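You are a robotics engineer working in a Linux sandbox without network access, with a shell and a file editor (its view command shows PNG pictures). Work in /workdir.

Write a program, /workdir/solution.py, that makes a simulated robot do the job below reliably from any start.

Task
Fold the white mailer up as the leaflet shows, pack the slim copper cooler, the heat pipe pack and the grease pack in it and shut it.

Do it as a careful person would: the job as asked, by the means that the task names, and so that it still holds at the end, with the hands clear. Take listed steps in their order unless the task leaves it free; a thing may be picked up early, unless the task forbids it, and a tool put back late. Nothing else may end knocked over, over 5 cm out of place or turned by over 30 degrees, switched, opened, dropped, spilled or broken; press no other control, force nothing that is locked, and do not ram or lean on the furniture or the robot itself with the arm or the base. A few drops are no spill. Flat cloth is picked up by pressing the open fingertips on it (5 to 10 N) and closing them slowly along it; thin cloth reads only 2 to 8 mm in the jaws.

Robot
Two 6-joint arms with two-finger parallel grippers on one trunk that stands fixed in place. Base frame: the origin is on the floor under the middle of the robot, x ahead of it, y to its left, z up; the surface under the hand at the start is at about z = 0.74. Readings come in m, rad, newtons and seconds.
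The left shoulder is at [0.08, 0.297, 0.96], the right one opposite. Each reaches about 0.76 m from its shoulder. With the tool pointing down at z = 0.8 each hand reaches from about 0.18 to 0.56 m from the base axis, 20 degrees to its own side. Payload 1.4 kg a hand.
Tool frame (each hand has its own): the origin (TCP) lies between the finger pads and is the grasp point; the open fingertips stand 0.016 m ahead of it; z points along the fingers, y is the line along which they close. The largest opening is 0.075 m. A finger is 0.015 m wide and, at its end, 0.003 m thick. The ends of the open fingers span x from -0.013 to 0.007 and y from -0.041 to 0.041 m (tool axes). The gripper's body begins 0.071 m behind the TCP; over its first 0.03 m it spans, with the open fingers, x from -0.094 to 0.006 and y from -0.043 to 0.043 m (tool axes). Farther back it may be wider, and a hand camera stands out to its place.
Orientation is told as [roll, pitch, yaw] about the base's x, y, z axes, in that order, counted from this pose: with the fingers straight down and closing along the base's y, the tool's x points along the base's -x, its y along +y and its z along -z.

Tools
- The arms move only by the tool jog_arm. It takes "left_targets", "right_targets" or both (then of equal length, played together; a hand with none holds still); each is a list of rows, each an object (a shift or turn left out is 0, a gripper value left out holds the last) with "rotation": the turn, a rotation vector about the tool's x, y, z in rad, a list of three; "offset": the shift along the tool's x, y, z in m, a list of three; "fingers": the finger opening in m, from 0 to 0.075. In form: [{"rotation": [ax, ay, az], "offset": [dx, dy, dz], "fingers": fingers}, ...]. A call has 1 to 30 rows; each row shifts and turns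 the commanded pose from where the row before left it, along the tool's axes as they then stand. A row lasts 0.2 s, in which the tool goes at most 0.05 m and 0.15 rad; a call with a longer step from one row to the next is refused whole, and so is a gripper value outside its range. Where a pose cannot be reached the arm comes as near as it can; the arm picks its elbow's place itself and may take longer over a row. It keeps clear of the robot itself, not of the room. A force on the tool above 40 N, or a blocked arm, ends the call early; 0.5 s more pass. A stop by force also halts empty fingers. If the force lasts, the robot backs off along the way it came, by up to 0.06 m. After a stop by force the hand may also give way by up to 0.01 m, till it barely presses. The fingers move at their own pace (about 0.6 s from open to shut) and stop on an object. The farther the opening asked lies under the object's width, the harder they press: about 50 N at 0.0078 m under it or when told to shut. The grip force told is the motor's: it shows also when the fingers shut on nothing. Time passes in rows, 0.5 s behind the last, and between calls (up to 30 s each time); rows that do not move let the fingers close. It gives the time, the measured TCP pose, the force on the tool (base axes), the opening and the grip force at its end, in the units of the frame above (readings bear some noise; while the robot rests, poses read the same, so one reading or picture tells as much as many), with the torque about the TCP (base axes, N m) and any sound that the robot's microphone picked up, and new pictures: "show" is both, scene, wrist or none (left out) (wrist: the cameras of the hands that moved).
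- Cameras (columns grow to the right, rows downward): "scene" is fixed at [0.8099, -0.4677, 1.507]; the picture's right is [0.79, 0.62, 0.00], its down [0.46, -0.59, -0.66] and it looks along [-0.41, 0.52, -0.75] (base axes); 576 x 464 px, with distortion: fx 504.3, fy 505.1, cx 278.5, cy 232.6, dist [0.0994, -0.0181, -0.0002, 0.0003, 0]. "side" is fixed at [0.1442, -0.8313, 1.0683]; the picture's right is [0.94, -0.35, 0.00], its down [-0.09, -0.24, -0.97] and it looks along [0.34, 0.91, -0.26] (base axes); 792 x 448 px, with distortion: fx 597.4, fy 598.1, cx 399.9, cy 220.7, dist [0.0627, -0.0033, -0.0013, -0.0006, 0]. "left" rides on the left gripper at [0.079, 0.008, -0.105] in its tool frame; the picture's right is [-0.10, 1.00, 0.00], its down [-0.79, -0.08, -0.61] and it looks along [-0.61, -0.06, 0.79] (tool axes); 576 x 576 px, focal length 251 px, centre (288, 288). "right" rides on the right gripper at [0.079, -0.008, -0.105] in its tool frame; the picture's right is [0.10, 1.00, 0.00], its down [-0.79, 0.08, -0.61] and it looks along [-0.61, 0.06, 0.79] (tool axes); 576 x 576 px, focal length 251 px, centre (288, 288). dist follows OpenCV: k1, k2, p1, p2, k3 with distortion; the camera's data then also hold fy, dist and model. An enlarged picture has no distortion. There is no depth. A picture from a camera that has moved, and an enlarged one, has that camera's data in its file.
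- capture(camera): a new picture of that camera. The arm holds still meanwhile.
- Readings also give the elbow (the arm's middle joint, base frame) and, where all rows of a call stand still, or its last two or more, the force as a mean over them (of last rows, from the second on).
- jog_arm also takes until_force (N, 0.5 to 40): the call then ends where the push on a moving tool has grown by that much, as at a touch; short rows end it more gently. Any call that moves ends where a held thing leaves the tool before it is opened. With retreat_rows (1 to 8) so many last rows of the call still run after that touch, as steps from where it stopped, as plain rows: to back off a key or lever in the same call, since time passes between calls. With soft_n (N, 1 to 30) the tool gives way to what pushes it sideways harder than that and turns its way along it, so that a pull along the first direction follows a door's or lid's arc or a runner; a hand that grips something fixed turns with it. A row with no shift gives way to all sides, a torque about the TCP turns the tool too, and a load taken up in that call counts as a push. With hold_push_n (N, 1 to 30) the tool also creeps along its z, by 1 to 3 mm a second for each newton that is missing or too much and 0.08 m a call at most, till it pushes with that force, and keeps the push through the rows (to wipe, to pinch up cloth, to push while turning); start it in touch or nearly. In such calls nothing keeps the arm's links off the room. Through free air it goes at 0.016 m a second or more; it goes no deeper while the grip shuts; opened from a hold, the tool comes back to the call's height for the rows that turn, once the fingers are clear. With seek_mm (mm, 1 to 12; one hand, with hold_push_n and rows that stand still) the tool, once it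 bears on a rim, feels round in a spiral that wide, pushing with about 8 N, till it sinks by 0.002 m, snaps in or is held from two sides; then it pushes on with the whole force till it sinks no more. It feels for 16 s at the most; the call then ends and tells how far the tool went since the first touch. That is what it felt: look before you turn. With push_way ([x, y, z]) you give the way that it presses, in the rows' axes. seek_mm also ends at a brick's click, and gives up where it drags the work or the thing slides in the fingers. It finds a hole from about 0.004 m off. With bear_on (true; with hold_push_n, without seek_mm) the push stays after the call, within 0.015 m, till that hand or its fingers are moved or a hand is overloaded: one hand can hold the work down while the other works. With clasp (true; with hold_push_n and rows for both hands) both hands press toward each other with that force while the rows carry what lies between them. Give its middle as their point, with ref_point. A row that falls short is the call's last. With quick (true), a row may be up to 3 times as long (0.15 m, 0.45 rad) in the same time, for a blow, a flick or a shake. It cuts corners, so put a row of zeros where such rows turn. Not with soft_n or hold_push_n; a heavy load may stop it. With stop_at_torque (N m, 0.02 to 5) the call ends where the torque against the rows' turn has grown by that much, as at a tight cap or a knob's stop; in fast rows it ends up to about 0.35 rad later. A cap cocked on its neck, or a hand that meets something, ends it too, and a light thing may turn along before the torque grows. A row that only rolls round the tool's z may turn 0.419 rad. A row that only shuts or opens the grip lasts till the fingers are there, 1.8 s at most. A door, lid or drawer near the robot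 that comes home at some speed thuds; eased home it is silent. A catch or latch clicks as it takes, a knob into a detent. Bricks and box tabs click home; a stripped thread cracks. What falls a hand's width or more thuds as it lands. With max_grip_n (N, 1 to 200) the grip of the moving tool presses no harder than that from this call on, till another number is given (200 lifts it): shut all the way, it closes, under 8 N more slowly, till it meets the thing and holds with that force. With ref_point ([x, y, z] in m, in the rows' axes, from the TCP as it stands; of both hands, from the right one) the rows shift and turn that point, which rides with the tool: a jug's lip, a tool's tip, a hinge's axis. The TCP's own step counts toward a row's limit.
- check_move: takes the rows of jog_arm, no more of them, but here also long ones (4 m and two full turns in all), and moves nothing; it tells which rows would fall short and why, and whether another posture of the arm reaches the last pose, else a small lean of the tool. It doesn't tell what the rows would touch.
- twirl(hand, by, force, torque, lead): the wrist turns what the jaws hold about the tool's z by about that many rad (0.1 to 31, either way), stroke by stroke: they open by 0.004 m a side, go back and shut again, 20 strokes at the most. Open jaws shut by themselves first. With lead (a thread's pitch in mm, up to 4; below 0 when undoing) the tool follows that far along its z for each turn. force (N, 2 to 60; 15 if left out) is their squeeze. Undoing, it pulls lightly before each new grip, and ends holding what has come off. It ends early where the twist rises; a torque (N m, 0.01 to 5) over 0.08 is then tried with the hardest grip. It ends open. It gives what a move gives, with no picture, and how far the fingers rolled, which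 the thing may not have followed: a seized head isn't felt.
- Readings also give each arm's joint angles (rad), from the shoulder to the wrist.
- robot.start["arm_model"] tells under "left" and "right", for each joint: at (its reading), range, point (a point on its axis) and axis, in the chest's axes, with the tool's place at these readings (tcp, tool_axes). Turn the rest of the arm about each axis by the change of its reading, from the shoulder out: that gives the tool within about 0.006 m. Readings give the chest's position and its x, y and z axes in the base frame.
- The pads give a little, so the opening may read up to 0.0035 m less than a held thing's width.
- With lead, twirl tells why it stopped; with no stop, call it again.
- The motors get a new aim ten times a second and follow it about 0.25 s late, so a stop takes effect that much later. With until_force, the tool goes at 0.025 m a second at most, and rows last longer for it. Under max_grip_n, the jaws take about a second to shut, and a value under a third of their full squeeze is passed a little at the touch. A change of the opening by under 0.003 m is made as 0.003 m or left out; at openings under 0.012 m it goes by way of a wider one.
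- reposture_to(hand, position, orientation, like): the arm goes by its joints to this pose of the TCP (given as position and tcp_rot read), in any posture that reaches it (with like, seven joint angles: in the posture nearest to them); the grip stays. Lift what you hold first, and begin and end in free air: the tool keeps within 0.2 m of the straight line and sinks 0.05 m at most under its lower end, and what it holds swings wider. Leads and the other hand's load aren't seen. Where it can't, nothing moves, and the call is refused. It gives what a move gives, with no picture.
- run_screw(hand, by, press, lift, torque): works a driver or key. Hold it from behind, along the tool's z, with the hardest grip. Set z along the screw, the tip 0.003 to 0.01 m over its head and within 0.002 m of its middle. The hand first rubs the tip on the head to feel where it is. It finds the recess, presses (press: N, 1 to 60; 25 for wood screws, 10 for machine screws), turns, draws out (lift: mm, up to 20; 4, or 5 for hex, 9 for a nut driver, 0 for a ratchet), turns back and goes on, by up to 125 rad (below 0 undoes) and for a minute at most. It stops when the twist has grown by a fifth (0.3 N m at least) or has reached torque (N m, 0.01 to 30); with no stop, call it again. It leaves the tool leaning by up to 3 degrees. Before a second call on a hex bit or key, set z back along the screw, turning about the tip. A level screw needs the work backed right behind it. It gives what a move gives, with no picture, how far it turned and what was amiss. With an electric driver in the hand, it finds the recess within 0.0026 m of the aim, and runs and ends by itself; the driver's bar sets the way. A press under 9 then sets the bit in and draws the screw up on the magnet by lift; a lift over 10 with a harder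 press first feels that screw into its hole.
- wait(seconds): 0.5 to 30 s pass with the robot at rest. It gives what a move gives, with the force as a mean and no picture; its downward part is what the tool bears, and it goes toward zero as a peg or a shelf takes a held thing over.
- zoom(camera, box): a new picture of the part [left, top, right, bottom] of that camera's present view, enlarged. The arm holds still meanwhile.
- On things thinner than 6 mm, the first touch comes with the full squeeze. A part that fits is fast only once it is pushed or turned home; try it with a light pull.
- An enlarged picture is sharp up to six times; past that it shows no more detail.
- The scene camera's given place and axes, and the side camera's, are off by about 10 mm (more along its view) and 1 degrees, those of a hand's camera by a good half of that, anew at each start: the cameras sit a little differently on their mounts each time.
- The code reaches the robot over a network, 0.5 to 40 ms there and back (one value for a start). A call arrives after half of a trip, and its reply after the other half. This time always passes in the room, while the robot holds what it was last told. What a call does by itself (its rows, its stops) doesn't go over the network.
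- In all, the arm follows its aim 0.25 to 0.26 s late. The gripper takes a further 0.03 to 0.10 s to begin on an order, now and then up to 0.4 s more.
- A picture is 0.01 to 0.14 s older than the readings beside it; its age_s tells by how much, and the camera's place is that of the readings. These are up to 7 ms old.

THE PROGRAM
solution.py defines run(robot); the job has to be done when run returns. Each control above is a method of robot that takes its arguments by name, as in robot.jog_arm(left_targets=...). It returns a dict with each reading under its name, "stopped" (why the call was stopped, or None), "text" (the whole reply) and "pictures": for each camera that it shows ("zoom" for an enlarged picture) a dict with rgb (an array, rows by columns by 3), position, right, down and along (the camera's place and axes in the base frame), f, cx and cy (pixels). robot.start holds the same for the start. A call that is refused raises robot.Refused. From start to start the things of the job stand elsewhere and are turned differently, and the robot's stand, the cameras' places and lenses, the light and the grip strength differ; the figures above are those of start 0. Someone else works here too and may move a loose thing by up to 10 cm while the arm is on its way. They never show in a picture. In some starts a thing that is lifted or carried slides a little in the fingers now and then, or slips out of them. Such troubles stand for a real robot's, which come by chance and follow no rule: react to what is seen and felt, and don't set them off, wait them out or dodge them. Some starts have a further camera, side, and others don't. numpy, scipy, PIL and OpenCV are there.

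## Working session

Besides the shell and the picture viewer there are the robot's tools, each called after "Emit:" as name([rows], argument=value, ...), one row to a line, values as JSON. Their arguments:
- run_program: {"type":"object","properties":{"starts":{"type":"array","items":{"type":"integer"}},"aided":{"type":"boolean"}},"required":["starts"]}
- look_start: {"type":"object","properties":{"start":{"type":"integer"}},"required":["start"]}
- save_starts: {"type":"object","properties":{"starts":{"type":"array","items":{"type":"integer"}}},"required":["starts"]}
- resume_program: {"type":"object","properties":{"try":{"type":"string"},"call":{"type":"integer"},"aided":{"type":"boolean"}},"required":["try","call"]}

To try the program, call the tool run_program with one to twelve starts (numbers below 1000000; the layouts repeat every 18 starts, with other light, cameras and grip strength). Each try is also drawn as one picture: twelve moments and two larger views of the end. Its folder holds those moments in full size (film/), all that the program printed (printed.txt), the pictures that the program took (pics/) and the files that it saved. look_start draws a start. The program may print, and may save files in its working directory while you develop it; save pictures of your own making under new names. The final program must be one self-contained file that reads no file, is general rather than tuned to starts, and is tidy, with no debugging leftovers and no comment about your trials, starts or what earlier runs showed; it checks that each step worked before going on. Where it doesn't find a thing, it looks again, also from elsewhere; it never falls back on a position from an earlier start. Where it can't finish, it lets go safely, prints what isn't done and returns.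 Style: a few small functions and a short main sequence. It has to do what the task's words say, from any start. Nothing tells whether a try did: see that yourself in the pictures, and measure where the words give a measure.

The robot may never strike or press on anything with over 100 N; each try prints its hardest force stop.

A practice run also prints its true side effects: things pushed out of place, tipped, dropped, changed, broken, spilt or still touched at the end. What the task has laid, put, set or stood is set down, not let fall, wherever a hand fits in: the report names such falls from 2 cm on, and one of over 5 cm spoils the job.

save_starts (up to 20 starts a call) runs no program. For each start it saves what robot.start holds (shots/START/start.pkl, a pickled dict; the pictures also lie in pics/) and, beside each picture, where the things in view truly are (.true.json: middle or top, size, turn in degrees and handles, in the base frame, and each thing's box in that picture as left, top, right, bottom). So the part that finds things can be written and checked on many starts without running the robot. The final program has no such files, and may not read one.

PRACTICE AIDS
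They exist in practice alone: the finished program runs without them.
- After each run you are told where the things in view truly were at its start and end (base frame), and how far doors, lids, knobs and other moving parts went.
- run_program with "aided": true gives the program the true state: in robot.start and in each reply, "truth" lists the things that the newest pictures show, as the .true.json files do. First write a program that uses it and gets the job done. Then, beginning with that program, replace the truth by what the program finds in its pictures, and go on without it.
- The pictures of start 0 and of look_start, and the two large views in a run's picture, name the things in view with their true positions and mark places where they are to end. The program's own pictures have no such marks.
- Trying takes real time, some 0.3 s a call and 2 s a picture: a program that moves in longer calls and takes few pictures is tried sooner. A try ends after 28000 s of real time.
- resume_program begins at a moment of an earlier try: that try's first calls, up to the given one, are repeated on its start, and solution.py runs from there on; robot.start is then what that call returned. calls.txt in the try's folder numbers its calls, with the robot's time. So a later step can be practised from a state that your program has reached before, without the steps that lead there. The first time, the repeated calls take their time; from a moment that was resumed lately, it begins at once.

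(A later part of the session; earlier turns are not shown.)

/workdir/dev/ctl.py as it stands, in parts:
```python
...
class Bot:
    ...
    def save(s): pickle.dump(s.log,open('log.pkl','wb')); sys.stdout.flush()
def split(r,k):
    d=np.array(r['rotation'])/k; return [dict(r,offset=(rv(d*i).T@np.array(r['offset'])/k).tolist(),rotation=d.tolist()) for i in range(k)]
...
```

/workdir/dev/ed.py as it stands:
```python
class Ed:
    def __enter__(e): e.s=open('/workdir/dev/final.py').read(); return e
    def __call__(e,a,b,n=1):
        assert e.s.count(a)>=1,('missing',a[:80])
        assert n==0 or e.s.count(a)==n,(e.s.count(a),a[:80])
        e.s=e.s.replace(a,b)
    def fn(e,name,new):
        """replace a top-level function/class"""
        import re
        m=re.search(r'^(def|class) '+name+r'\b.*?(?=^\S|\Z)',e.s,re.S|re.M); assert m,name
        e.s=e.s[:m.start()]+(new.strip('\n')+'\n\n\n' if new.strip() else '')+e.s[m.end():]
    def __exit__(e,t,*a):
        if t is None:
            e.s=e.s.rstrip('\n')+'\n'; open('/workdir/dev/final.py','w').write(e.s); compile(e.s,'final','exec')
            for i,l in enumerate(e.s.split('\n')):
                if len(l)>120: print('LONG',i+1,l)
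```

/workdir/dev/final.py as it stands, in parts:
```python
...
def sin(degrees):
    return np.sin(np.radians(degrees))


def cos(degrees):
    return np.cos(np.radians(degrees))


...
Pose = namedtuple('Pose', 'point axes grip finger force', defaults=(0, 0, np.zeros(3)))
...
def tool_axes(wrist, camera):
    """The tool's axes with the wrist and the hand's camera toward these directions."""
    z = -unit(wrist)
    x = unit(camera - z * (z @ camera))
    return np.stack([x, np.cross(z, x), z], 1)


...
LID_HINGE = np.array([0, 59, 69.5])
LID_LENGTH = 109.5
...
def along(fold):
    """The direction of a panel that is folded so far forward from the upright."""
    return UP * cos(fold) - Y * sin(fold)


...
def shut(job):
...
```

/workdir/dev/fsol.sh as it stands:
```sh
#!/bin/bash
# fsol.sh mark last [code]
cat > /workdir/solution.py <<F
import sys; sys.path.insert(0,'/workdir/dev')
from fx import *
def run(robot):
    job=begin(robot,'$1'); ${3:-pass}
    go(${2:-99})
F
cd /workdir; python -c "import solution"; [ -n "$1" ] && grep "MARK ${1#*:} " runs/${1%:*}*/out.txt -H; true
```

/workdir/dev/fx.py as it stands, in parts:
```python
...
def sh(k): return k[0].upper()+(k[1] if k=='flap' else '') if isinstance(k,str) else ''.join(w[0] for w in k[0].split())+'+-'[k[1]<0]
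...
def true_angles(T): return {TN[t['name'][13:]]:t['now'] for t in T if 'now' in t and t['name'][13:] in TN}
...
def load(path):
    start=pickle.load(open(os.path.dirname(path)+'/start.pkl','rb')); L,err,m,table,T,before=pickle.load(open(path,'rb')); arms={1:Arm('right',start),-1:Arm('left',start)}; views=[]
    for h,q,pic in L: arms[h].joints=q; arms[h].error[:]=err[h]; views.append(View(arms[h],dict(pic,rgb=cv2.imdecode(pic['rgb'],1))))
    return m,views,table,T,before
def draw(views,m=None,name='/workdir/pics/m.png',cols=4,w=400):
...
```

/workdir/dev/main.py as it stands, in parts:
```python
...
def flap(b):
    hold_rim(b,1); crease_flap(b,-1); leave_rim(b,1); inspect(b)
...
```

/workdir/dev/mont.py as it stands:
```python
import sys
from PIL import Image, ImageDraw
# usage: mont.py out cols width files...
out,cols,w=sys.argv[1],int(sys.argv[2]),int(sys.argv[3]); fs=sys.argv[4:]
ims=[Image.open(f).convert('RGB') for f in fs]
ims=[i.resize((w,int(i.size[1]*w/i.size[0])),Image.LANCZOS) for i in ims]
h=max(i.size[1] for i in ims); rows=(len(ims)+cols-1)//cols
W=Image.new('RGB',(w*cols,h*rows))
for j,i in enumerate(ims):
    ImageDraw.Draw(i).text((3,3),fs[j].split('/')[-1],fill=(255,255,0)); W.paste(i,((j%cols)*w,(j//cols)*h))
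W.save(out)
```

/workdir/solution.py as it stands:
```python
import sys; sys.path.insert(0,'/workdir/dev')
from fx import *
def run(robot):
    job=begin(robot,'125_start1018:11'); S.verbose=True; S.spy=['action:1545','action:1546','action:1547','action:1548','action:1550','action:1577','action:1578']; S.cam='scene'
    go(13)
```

```bash
cd /workdir/dev; cat > /tmp/e.py <<'E'
from ed import *
with Ed() as e:
    e.fn('on_flap','''
def on_flap(lid, flap, grip=0):
    """The left hand's jaws on the flap. They cannot lean back with it, so they set it upright as they shut."""
    way = along(max(lid + flap, 2))
    point = LID_HINGE - 45 * X + LID_LENGTH * along(lid) + 38 * along(lid + flap)
    return Pose(point, tool_axes(way * cos(38) - X * sin(38), -X - way), grip)
''')
E
python - < /tmp/e.py; grep -n "job.move\|job.track\|pinch(\|bend(" final.py | sed -n '/on_wing\|start/p' | tail -12;  ./fsol.sh 125_start1018:11 13 "S.verbose=True; S.spy=['action:1545','action:1546','action:1547','action:1548','action:1550','action:1577','action:1578']; S.cam='scene'"
```

```text
1381:        pinch(job, hand, start)
1454:    job.move({side: [raised(start, 10)]}, settle=1)
1455:    job.move({side: [start, swinging_up(side, 0)]}, 8)
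1544:        job.move({side: [drawn_back(start, 45)]}, settle=1)
1545:        job.move({side: [start]}, 12)
1546:        pinch(job, side, start)
1547:        job.move({side: [on_wing(side, now) for now in np.linspace(fold, 150, 15)]}, 14)
1548:        job.track([{side: [on_wing(side, now)]} for now in (156, 159)])
1550:        job.move({side: [on_wing(side, now) for now in np.linspace(156, 95, 7)]}, 20)
1577:        job.move({-1: [start]}, 12)
1578:        pinch(job, -1, start)
1612:    job.move({1: [start]}, 12, settle=1)
runs/125_start1018/out.txt:--- MARK 11 call 837 t 840 F 19 cpu 79 (fold the right wing)
```

Emit:
resume_program(try="125_start1018", call=837, aided=true)

```text
start 1018: the program ran to its end; ended at 950 s after 90 calls; force stops 0; side effects: none; picture: runs/128_start1018/film.png
truly, at the start (base frame, m): white mailer middle [0.441, 0.051, 0.741], turned -139.0 degrees; slim copper cooler middle [0.525, 0.319, 0.748], turned 169.0 degrees; white mailer inside top [0.443, 0.048, 0.743], turned -139.0 degrees; heat pipe pack middle [0.5, -0.34, 0.748], turned -53.0 degrees; grease pack middle [0.369, 0.236, 0.748], turned 60.0 degrees; white mailer right wall top middle [0.317, -0.058, 0.741], turned to -0.0 degrees (shut 90.0, open 0.0); white mailer right inner wall middle [0.289, -0.082, 0.741], turned to 0.0 degrees (shut 90.0, open 0.0); white mailer right outer wall middle [0.345, -0.033, 0.741], turned to -0.0 degrees (shut 90.0, open 0.0); white mailer right back ear middle [0.413, -0.092, 0.741], turned to 0.0 degrees (shut 90.0, open 0.0); white mailer right front ear middle [0.295, 0.042, 0.741], turned to -0.0 degrees (shut 90.0, open 0.0); white mailer right lid wing middle [0.479, -0.155, 0.741], turned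 to 0.0 degrees (shut 90.0, open 0.0); white mailer back wall middle [0.5, -0.017, 0.741], turned to -0.0 degrees (shut 90.0, open 0.0); white mailer front wall middle [0.381, 0.119, 0.741], turned to 0.0 degrees (shut 90.0, open 0.0); white mailer lid middle [0.559, -0.084, 0.741], turned to -0.0 degrees (shut 90.0, open 0.0); white mailer left front ear middle [0.468, 0.194, 0.741], turned to -0.0 degrees (shut 90.0, open 0.0); white mailer left back ear middle [0.586, 0.06, 0.741], turned to 0.0 degrees (shut 90.0, open 0.0)
truly, at the end (base frame, m): white mailer middle [0.367, 0.002, 0.741], turned -94.0 degrees; slim copper cooler middle [0.525, 0.319, 0.748], turned 169.0 degrees; white mailer inside top [0.371, 0.002, 0.743], turned -94.0 degrees; heat pipe pack middle [0.5, -0.34, 0.748], turned -53.0 degrees; grease pack middle [0.424, 0.436, 0.748], turned -180.0 degrees; white mailer right lid wing middle [0.436, -0.083, 0.867], turned to 92.8 degrees (shut 90.0, open 0.0); white mailer left lid wing middle [0.447, 0.077, 0.867], turned to 94.3 degrees (shut 90.0, open 0.0); white mailer right wall top middle [0.36, -0.088, 0.809], turned to 93.4 degrees (shut 90.0, open 0.0); white mailer left wall top middle [0.373, 0.092, 0.809], turned to 93.3 degrees (shut 90.0, open 0.0); white mailer left front ear middle [0.341, 0.094, 0.774], turned to 89.5 degrees (shut 90.0, open 0.0); white mailer right front ear middle [0.329, -0.085, 0.774], turned to 89.5 degrees (shut 90.0, open 0.0); white mailer right outer wall middle [0.36, -0.091, 0.776], turned to 89.6 degrees (shut 90.0, open 0.0); white mailer left outer wall middle [0.373, 0.096, 0.776], turned to 89.6 degrees (shut 90.0, open 0.0); white mailer right inner wall middle [0.361, -0.084, 0.776],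 turned to 86.0 degrees (shut 90.0, open 0.0); white mailer left inner wall middle [0.373, 0.089, 0.776], turned to 86.0 degrees (shut 90.0, open 0.0); white mailer tuck flap middle [0.488, -0.006, 0.921], turned to 57.1 degrees (shut 90.0, open 0.0)
truly, parts that move: white mailer right wall top turns from 90 (shut) to 0 (open) degrees: -0 at the start, -0.1 to 99.7 on the way, 93.4 at the end; white mailer right inner wall turns from 90 (shut) to 0 (open) degrees: 0 at the start, 0 to 110.8 on the way, 86 at the end; white mailer right outer wall turns from 90 (shut) to 0 (open) degrees: -0 at the start, -0.1 to 90.4 on the way, 89.6 at the end; white mailer right back ear turns from 90 (shut) to 0 (open) degrees: 0 at the start, 0 to 158.8 on the way, 89.5 at the end; white mailer right front ear turns from 90 (shut) to 0 (open) degrees: -0 at the start, -45.5 to 149.5 on the way, 89.5 at the end; white mailer right lid wing turns from 90 (shut) to 0 (open) degrees: 0 at the start, -0.3 to 155 on the way, 92.8 at the end; white mailer back wall turns from 90 (shut) to 0 (open) degrees: -0 at the start, -0.1 to 90.4 on the way, 88.6 at the end; white mailer front wall turns from 90 (shut) to 0 (open) degrees: 0 at the start, 0 to 151.6 on the way, 89.5 at the end
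```

```bash
cd /workdir; sed 's/  */ /g' runs/128_start1018/out.txt | cut -c1-150 | grep -v "_rim" | head -50
```

```text
 L [-148. 48. 177.] e [ 0.7 -0.4 -3.6] F [ 1. 0. -4.] w 35.5 M [140. 60. 120.] rot [-0.3 0.2 0.2] action:1544>
 L [-131. 52. 135.] e [ 0.1 0.1 -1. ] F [-2. -0. 3.] w 35.5 M [-140. -50. -80.] rot [-0.1 0.2 0.7] action:1545>
 >> e01 be-=90 i+=86 t+=94 | [ -1. 367. -4.] action:1545>
 L [-131. 52. 135.] e [ 1.6 2.9 -1.1] F [-3. -2. 3.] w 2.1 M [ -30. -520. -130.] rot [ 0.3 -0.4 1.1] pinch:1352>
 >> e02 L=5 w-=4 | [ -0. 371. -6.] pinch:1352>
 L [-40. 30. 134.] e [1.4 1. 0.1] F [-8. -6. -2.] w 2.1 M [ -30. 320. -230.] rot [-0.1 0. -0.7] action:1547>
 >> e03 Fl=-26 L=3 w-=151 | [ -1. 370. -6.] action:1547>
 L [-37. 35. 134.] e [-0.3 0.3 -0.7] F [-9. -8. -3.] w 2.1 M [ 60. -60. -230.] rot [-0.1 0.2 -0.3] action:1548>
 >> e04 w-=157 | [ -1. 370. -6.] action:1548>
 L [-36. 37. 134.] e [-1.3 -3.6 0.3] F [-8. -9. -2.] w 2.1 M [ 100. -70. -410.] rot [-1. 0.7 -1.4] action:1548>
 >> e05 | [ -2. 368. -4.] action:1548>
 L [-78. 6. 132.] e [-1.8 -2.3 0.8] F [4. 5. 4.] w 2.1 M [ -90. -170. 220.] rot [-0.7 0.1 1.2] action:1550>
 >> e06 F=90 w-=96 | [ -2. 367. -4.] action:1550>
 L [-76. -16. 177.] e [0.1 1.1 0.2] F [-1. 1. -4.] w 30.1 M [ 20. -120. -100.] rot [ 0.2 -0.1 0.6] action:1551>
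 n07 t=902 inspect at [ -3.2 368.9 -3.8] err [-1.2 1.9 0.2] Fl=-13/-12 c=116
--- MARK 12 call 887 t 902 F 21 cpu 5 (fold the left wing)
 L [-45. 57. 216.] e [-0.3 1.8 -0.3] F [-0. 1. 2.] w 44.5 M [-100. -40. -90.] rot [0.1 0.3 0.5] action:1577>
 >> e08 L=1 w-=94 | [ -2. 367. -4.] action:1577>
 L [-45. 57. 216.] e [0. 2.6 0.8] F [-4. -1. 4.] w 2.2 M [ -70. -220. -370.] rot [ 0.1 -0. 0.7] pinch:1352>
 >> e09 Fl=4 L=-2 | [ -2. 367. -4.] pinch:1352>
 L [-45. 151. 123.] e [-3.1 1.9 9.6] F [-0. -1. 6.] w 2.1 M [-340. 80. -140.] rot [ 0.6 -0. 0.2] bend:1570>
 L [-45. 125. 185.] e [-0.5 3.7 -2.1] F [0. 1. 1.] w 1.9 M [ 190. 190. -160.] rot [ 0.4 -0.3 -0.1] bend:1570>
 L [-165. 65. 225.] e [-1.8 1.6 0.8] F [1. 8. 1.] w 43.5 M [80. 80. 80.] rot [-0. 0. 0.4] action:1582>
 n10 t=950 inspect at [ -3.1 369.1 -4. ] err [-1.1 2.1 -0. ] Fl=57/56 L=-40/-37 c=124
--- MARK 13 call 927 t 950 F 21 cpu 11 (fold the flap)
DONE
```

```bash
cd /workdir/runs; a(){ awk -v a=$2 -v b=$3 '$1>=a&&$1<=b&&$4!="check_move"{printf "%s:%s%.1f ",$1,substr($4,1,1),$2-t} $4!="check_move"{t=$2}END{print ""}' $1/calls.txt; }; a 125_start1018 837 912; echo; a 128_start1018 837 925; cd /workdir/dev; python - <<'E'
from fx import *
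m,views,table,T,before=load('/workdir/runs/125_start1018/n21_inspect.pkl'); draw(views,None,cols=3,w=380)
print({sh(k):v for k,v in true_angles(T).items()})
E
```

```text
837:c0.0 839:j7.2 841:j0.7 843:j2.4 845:j0.9 847:j0.7 849:j1.5 851:j1.7 853:j6.6 855:j1.1 857:j0.9 858:w16.5 860:j3.4 862:j1.5 864:j3.3 866:j2.4 868:j3.7 869:w1.0 870:c0.0 871:c0.1 873:j2.1 874:w1.0 875:c0.0 876:c0.1 878:j4.0 879:w1.0 880:c0.0 881:c0.0 883:j7.7 885:j0.7 887:j2.3 889:j4.7 891:j1.0 893:j1.7 895:j1.5 897:j2.1 899:j3.8 901:j2.3 903:j4.2 905:j3.5 907:j3.4 908:w1.0 909:c0.0 910:c0.0 912:j2.2 

837:c0.0 839:j4.4 841:j0.7 843:j2.3 845:j1.0 847:j0.7 849:j1.5 850:z0.0 852:j1.7 853:z0.0 855:j6.7 856:z0.0 858:j1.3 859:z0.0 861:j1.0 862:z0.0 863:w16.7 865:j3.3 866:z0.0 868:j2.5 870:j3.3 872:j2.4 874:j3.7 875:w1.0 876:c0.0 877:c0.1 879:j2.1 880:w1.0 881:c0.0 882:c0.1 884:j3.9 885:w1.1 886:c0.0 887:c0.0 889:j6.4 891:j0.7 893:j2.4 895:j4.7 897:j0.7 899:j1.5 900:z0.0 902:j1.7 903:z0.0 905:j5.1 906:w4.5 908:j1.7 910:j2.8 912:j2.3 914:j3.9 915:w1.0 916:c0.0 917:c0.1 919:j2.2 920:w1.0 921:c0.0 922:c0.0 924:j4.0 925:w1.0 
{'Fl': -13.1, 'w-': 75.6, 'L': 0.2, 'w+': 92.8, 't-': 93.4, 'be-': 89.5, 'o-': 89.6, 'i-': 86.0, 'fe-': 89.5, 't+': 93.3, 'B': 90.0, 'o+': 89.6, 'fe+': 89.5, 'i+': 86.1, 'F': 89.5}
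```

View /workdir/pics/m.png

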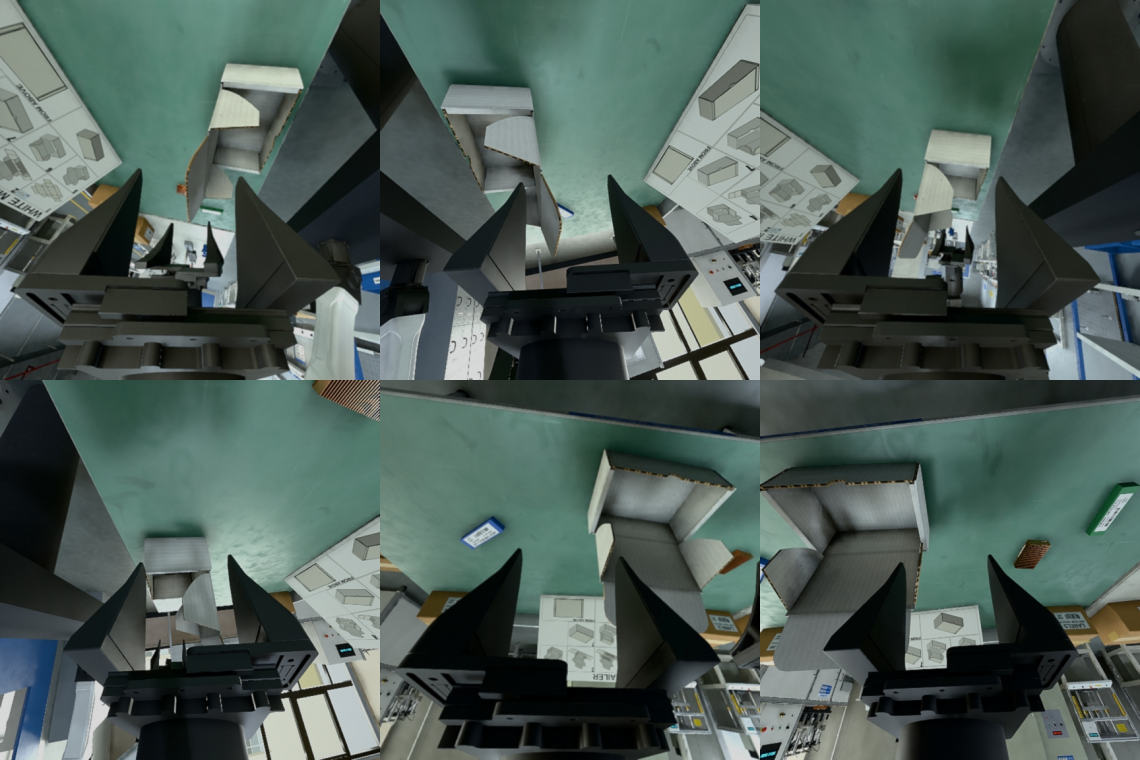

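```bash
cd /workdir/runs; python - <<'E'
import glob
for d in sorted(glob.glob('125_*')):
    L=[l.split() for l in open(d+'/calls.txt') if l[0].isdigit() and 'check_move' not in l]
    t=[float(l[1]) for l in L]; dt=[0]+[b-a for a,b in zip(t,t[1:])]
    print(d[-4:],[' '.join(f'{x:.1f}' for x in dt[i-5:i+4]) for i,l in enumerate(L) if l[3]=='wait' and dt[i]>15])
E
```

```text
1011 ['2.0 6.6 3.3 1.2 1.0 16.5 3.3 2.2 3.4', '1.5 1.6 6.7 1.2 0.9 16.6 3.3 1.8 3.4']
1017 ['1.6 1.7 6.6 1.2 0.9 16.5 3.4 2.2 3.5', '1.6 6.6 3.3 1.2 1.0 16.5 3.3 2.0 3.3']
1018 ['1.5 1.7 6.6 1.1 1.0 16.5 3.3 1.9 3.3', '1.5 1.7 6.6 1.1 0.9 16.5 3.4 1.5 3.3']
1019 ['1.5 6.9 3.3 1.2 1.0 16.5 3.4 2.0 3.3', '1.6 1.5 6.7 1.1 1.0 16.6 3.3 2.2 3.4']
1020 ['1.8 1.5 6.6 1.3 1.2 16.5 3.4 1.7 3.4', '1.6 1.5 6.6 1.1 1.0 16.5 3.3 2.2 3.3']
1021 ['1.5 6.7 3.3 1.2 0.9 16.5 3.4 1.8 3.3', '1.6 1.5 6.6 1.2 0.9 16.6 3.3 2.8 3.4']
1022 []
1023 ['1.5 1.6 6.5 1.2 0.9 16.5 3.4 1.9 3.4', '1.7 6.6 3.4 1.1 1.0 16.5 3.3 2.0 3.3']
1024 ['1.5 1.5 6.6 1.2 1.0 16.5 3.4 1.7 3.4', '1.5 1.5 6.6 1.1 1.0 16.5 3.3 1.7 3.4']
1025 []
```

```bash
cd /workdir; cat > solution.py <<'E'
import numpy as np
from PIL import Image
def run(robot):
    s=robot.start
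    print({k:s[k] for k in ('left_position','left_tcp_rot','left_ft_force','left_moment','left_grip_width','left_finger_force')})
    T={}
    for cam in ('left','right','scene'):
        r=robot.capture(camera=cam); Image.fromarray(r['pictures'][cam]['rgb']).save(f'x_{cam}.png')
        T.update({t['name']:t.get('now',(t.get('centre'),t.get('yaw'))) for t in r.get('truth',[])})
    print({k:v for k,v in T.items() if any(w in k for w in ('lid','flap','back wall')) or k=='white mailer'})
E
```

```text
(no output)
```

Emit:
resume_program(try="125_start1018", call=857, aided=true)

```text
start 1018: the program ran to its end; ended at 864 s after 3 calls; force stops 0; side effects: parcel left dust is still touched; parcel flap is still touched; parcel right roll is still touched; picture: runs/129_start1018/film.png
truly, at the start (base frame, m): white mailer middle [0.441, 0.051, 0.741], turned -139.0 degrees; slim copper cooler middle [0.525, 0.319, 0.748], turned 169.0 degrees; white mailer inside top [0.443, 0.048, 0.743], turned -139.0 degrees; heat pipe pack middle [0.5, -0.34, 0.748], turned -53.0 degrees; grease pack middle [0.369, 0.236, 0.748], turned 60.0 degrees; white mailer right wall top middle [0.317, -0.058, 0.741], turned to -0.0 degrees (shut 90.0, open 0.0); white mailer right inner wall middle [0.289, -0.082, 0.741], turned to 0.0 degrees (shut 90.0, open 0.0); white mailer right outer wall middle [0.345, -0.033, 0.741], turned to -0.0 degrees (shut 90.0, open 0.0); white mailer right back ear middle [0.413, -0.092, 0.741], turned to 0.0 degrees (shut 90.0, open 0.0); white mailer right front ear middle [0.295, 0.042, 0.741], turned to -0.0 degrees (shut 90.0, open 0.0); white mailer right lid wing middle [0.479, -0.155, 0.741], turned to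 0.0 degrees (shut 90.0, open 0.0); white mailer back wall middle [0.5, -0.017, 0.741], turned to -0.0 degrees (shut 90.0, open 0.0); white mailer front wall middle [0.381, 0.119, 0.741], turned to 0.0 degrees (shut 90.0, open 0.0); white mailer lid middle [0.559, -0.084, 0.741], turned to -0.0 degrees (shut 90.0, open 0.0); white mailer left front ear middle [0.468, 0.194, 0.741], turned to -0.0 degrees (shut 90.0, open 0.0); white mailer left back ear middle [0.586, 0.06, 0.741], turned to 0.0 degrees (shut 90.0, open 0.0)
truly, at the end (base frame, m): white mailer middle [0.366, 0.002, 0.743], turned -93.0 degrees; slim copper cooler middle [0.525, 0.319, 0.748], turned 169.0 degrees; white mailer inside top [0.37, 0.002, 0.744], turned -93.0 degrees; heat pipe pack middle [0.5, -0.34, 0.748], turned -53.0 degrees; grease pack middle [0.424, 0.436, 0.748], turned -180.0 degrees; white mailer right wall top middle [0.361, -0.088, 0.809], turned to 94.2 degrees (shut 90.0, open 0.0); white mailer left lid wing middle [0.413, 0.057, 0.866], turned to 155.8 degrees (shut 90.0, open 0.0); white mailer right front ear middle [0.329, -0.086, 0.774], turned to 90.0 degrees (shut 90.0, open 0.0); white mailer lid middle [0.42, -0.003, 0.866], turned to 2.3 degrees (shut 90.0, open 0.0); white mailer right outer wall middle [0.36, -0.091, 0.776], turned to 90.4 degrees (shut 90.0, open 0.0); white mailer right inner wall middle [0.361, -0.085, 0.776], turned to 86.2 degrees (shut 90.0, open 0.0); white mailer right lid wing middle [0.39, -0.082, 0.863], turned to 92.8 degrees (shut 90.0, open 0.0); white mailer tuck flap middle [0.43, -0.004, 0.948], turned to -27.3 degrees (shut 90.0, open 0.0); white mailer left wall top middle [0.371, 0.091, 0.812], turned to 93.4 degrees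 (shut 90.0, open 0.0); white mailer front wall middle [0.309, 0.005, 0.776], turned to 89.4 degrees (shut 90.0, open 0.0); white mailer back wall middle [0.422, -0.002, 0.777], turned to 90.1 degrees (shut 90.0, open 0.0)
truly, parts that move: white mailer right wall top turns from 90 (shut) to 0 (open) degrees: -0 at the start, -0 to 94.2 on the way, 94.2 at the end; white mailer right inner wall turns from 90 (shut) to 0 (open) degrees: 0 at the start, 0 to 98 on the way, 86.2 at the end; white mailer right outer wall turns from 90 (shut) to 0 (open) degrees: -0 at the start, -0 to 90.4 on the way, 90.4 at the end; white mailer right back ear turns from 90 (shut) to 0 (open) degrees: 0 at the start, 0 to 0 on the way, 0 at the end; white mailer right front ear turns from 90 (shut) to 0 (open) degrees: -0 at the start, -0 to 90.1 on the way, 90 at the end; white mailer right lid wing turns from 90 (shut) to 0 (open) degrees: 0 at the start, 0 to 92.9 on the way, 92.8 at the end; white mailer back wall turns from 90 (shut) to 0 (open) degrees: -0 at the start, -0 to 90.4 on the way, 90.1 at the end; white mailer front wall turns from 90 (shut) to 0 (open) degrees: 0 at the start, 0 to 89.4 on the way, 89.4 at the end
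{'left_position': [0.4015, 0.0345, 0.8909], 'left_tcp_rot': [-0.028, -0.412, 1.141], 'left_ft_force': [-8.4, 9.4, -2.8], 'left_moment': [-0.16, -0.11, -0.51], 'left_grip_width': 0.0022, 'left_finger_force': 55.8}
{'white mailer': ([0.366, 0.002, 0.743], -93.0), 'white mailer left lid wing': 155.8, 'white mailer lid': 2.3, 'white mailer right lid wing': 92.8, 'white mailer tuck flap': -27.3, 'white mailer back wall': 90.1}
```

Emit:
resume_program(try="125_start1018", call=893, aided=true)

```text
start 1018: the program ran to its end; ended at 922 s after 3 calls; force stops 0; side effects: parcel flap is still touched; parcel right roll is still touched; picture: runs/130_start1018/film.png
truly, at the start (base frame, m): white mailer middle [0.441, 0.051, 0.741], turned -139.0 degrees; slim copper cooler middle [0.525, 0.319, 0.748], turned 169.0 degrees; white mailer inside top [0.443, 0.048, 0.743], turned -139.0 degrees; heat pipe pack middle [0.5, -0.34, 0.748], turned -53.0 degrees; grease pack middle [0.369, 0.236, 0.748], turned 60.0 degrees; white mailer right wall top middle [0.317, -0.058, 0.741], turned to -0.0 degrees (shut 90.0, open 0.0); white mailer right inner wall middle [0.289, -0.082, 0.741], turned to 0.0 degrees (shut 90.0, open 0.0); white mailer right outer wall middle [0.345, -0.033, 0.741], turned to -0.0 degrees (shut 90.0, open 0.0); white mailer right back ear middle [0.413, -0.092, 0.741], turned to 0.0 degrees (shut 90.0, open 0.0); white mailer right front ear middle [0.295, 0.042, 0.741], turned to -0.0 degrees (shut 90.0, open 0.0); white mailer right lid wing middle [0.479, -0.155, 0.741], turned to 0.0 degrees (shut 90.0, open 0.0); white mailer back wall middle [0.5, -0.017, 0.741], turned to -0.0 degrees (shut 90.0, open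 0.0); white mailer front wall middle [0.381, 0.119, 0.741], turned to 0.0 degrees (shut 90.0, open 0.0); white mailer lid middle [0.559, -0.084, 0.741], turned to -0.0 degrees (shut 90.0, open 0.0); white mailer left front ear middle [0.468, 0.194, 0.741], turned to -0.0 degrees (shut 90.0, open 0.0); white mailer left back ear middle [0.586, 0.06, 0.741], turned to 0.0 degrees (shut 90.0, open 0.0)
truly, at the end (base frame, m): white mailer middle [0.368, 0.002, 0.742], turned -95.0 degrees; slim copper cooler middle [0.525, 0.319, 0.748], turned 169.0 degrees; white mailer inside top [0.372, 0.001, 0.743], turned -95.0 degrees; heat pipe pack middle [0.5, -0.34, 0.748], turned -53.0 degrees; grease pack middle [0.424, 0.436, 0.748], turned -180.0 degrees; white mailer right wall top middle [0.36, -0.087, 0.809], turned to 94.4 degrees (shut 90.0, open 0.0); white mailer right front ear middle [0.329, -0.085, 0.774], turned to 89.8 degrees (shut 90.0, open 0.0); white mailer right outer wall middle [0.36, -0.091, 0.776], turned to 90.3 degrees (shut 90.0, open 0.0); white mailer right inner wall middle [0.361, -0.085, 0.775], turned to 85.9 degrees (shut 90.0, open 0.0); white mailer right lid wing middle [0.38, -0.08, 0.858], turned to 92.7 degrees (shut 90.0, open 0.0); white mailer tuck flap middle [0.409, -0.002, 0.946], turned to -29.2 degrees (shut 90.0, open 0.0); white mailer lid middle [0.411, -0.002, 0.863], turned to 10.9 degrees (shut 90.0, open 0.0); white mailer left lid wing middle [0.395, 0.088, 0.858], turned to 75.9 degrees (shut 90.0, open 0.0); white mailer front wall middle [0.311, 0.006, 0.775], turned to 89.5 degrees (shut 90.0, open 0.0); white mailer back wall middle [0.423, -0.003, 0.776], turned to 91.1 degrees (shut 90.0, open 0.0); white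 mailer left wall top middle [0.375, 0.092, 0.809], turned to 94.9 degrees (shut 90.0, open 0.0)
truly, parts that move: white mailer right wall top turns from 90 (shut) to 0 (open) degrees: -0 at the start, -0 to 94.5 on the way, 94.4 at the end; white mailer right inner wall turns from 90 (shut) to 0 (open) degrees: 0 at the start, 0 to 86.2 on the way, 85.9 at the end; white mailer right outer wall turns from 90 (shut) to 0 (open) degrees: -0 at the start, -0 to 90.4 on the way, 90.3 at the end; white mailer right back ear turns from 90 (shut) to 0 (open) degrees: 0 at the start, 0 to 0 on the way, 0 at the end; white mailer right front ear turns from 90 (shut) to 0 (open) degrees: -0 at the start, -0 to 90.1 on the way, 89.8 at the end; white mailer right lid wing turns from 90 (shut) to 0 (open) degrees: 0 at the start, 0 to 92.8 on the way, 92.7 at the end; white mailer back wall turns from 90 (shut) to 0 (open) degrees: -0 at the start, -0 to 91.1 on the way, 91.1 at the end; white mailer front wall turns from 90 (shut) to 0 (open) degrees: 0 at the start, 0 to 89.5 on the way, 89.5 at the end
{'left_position': [0.4528, 0.0507, 0.9109], 'left_tcp_rot': [-0.323, -0.618, -1.393], 'left_ft_force': [-2.2, 1.8, 0.4], 'left_moment': [-0.09, 0.1, -0.07], 'left_grip_width': 0.0443, 'left_finger_force': 0.0}
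{'white mailer': ([0.368, 0.002, 0.742], -95.0), 'white mailer right lid wing': 92.7, 'white mailer tuck flap': -29.2, 'white mailer lid': 10.9, 'white mailer left lid wing': 75.9, 'white mailer back wall': 91.1}
```

```bash
cd /workdir/runs; cat 129*/printed.txt 130*/printed.txt; python ../dev/mont.py ../pics/m.png 3 400 129*/x_left.png 129*/x_right.png 129*/x_scene.png 130*/x_left.png 130*/x_right.png 130*/x_scene.png
```

```text
{'left_position': [0.4015, 0.0345, 0.8909], 'left_tcp_rot': [-0.028, -0.412, 1.141], 'left_ft_force': [-8.4, 9.4, -2.8], 'left_moment': [-0.16, -0.11, -0.51], 'left_grip_width': 0.0022, 'left_finger_force': 55.8}
{'white mailer': ([0.366, 0.002, 0.743], -93.0), 'white mailer left lid wing': 155.8, 'white mailer lid': 2.3, 'white mailer right lid wing': 92.8, 'white mailer tuck flap': -27.3, 'white mailer back wall': 90.1}
{'left_position': [0.4528, 0.0507, 0.9109], 'left_tcp_rot': [-0.323, -0.618, -1.393], 'left_ft_force': [-2.2, 1.8, 0.4], 'left_moment': [-0.09, 0.1, -0.07], 'left_grip_width': 0.0443, 'left_finger_force': 0.0}
{'white mailer': ([0.368, 0.002, 0.742], -95.0), 'white mailer right lid wing': 92.7, 'white mailer tuck flap': -29.2, 'white mailer lid': 10.9, 'white mailer left lid wing': 75.9, 'white mailer back wall': 91.1}
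```

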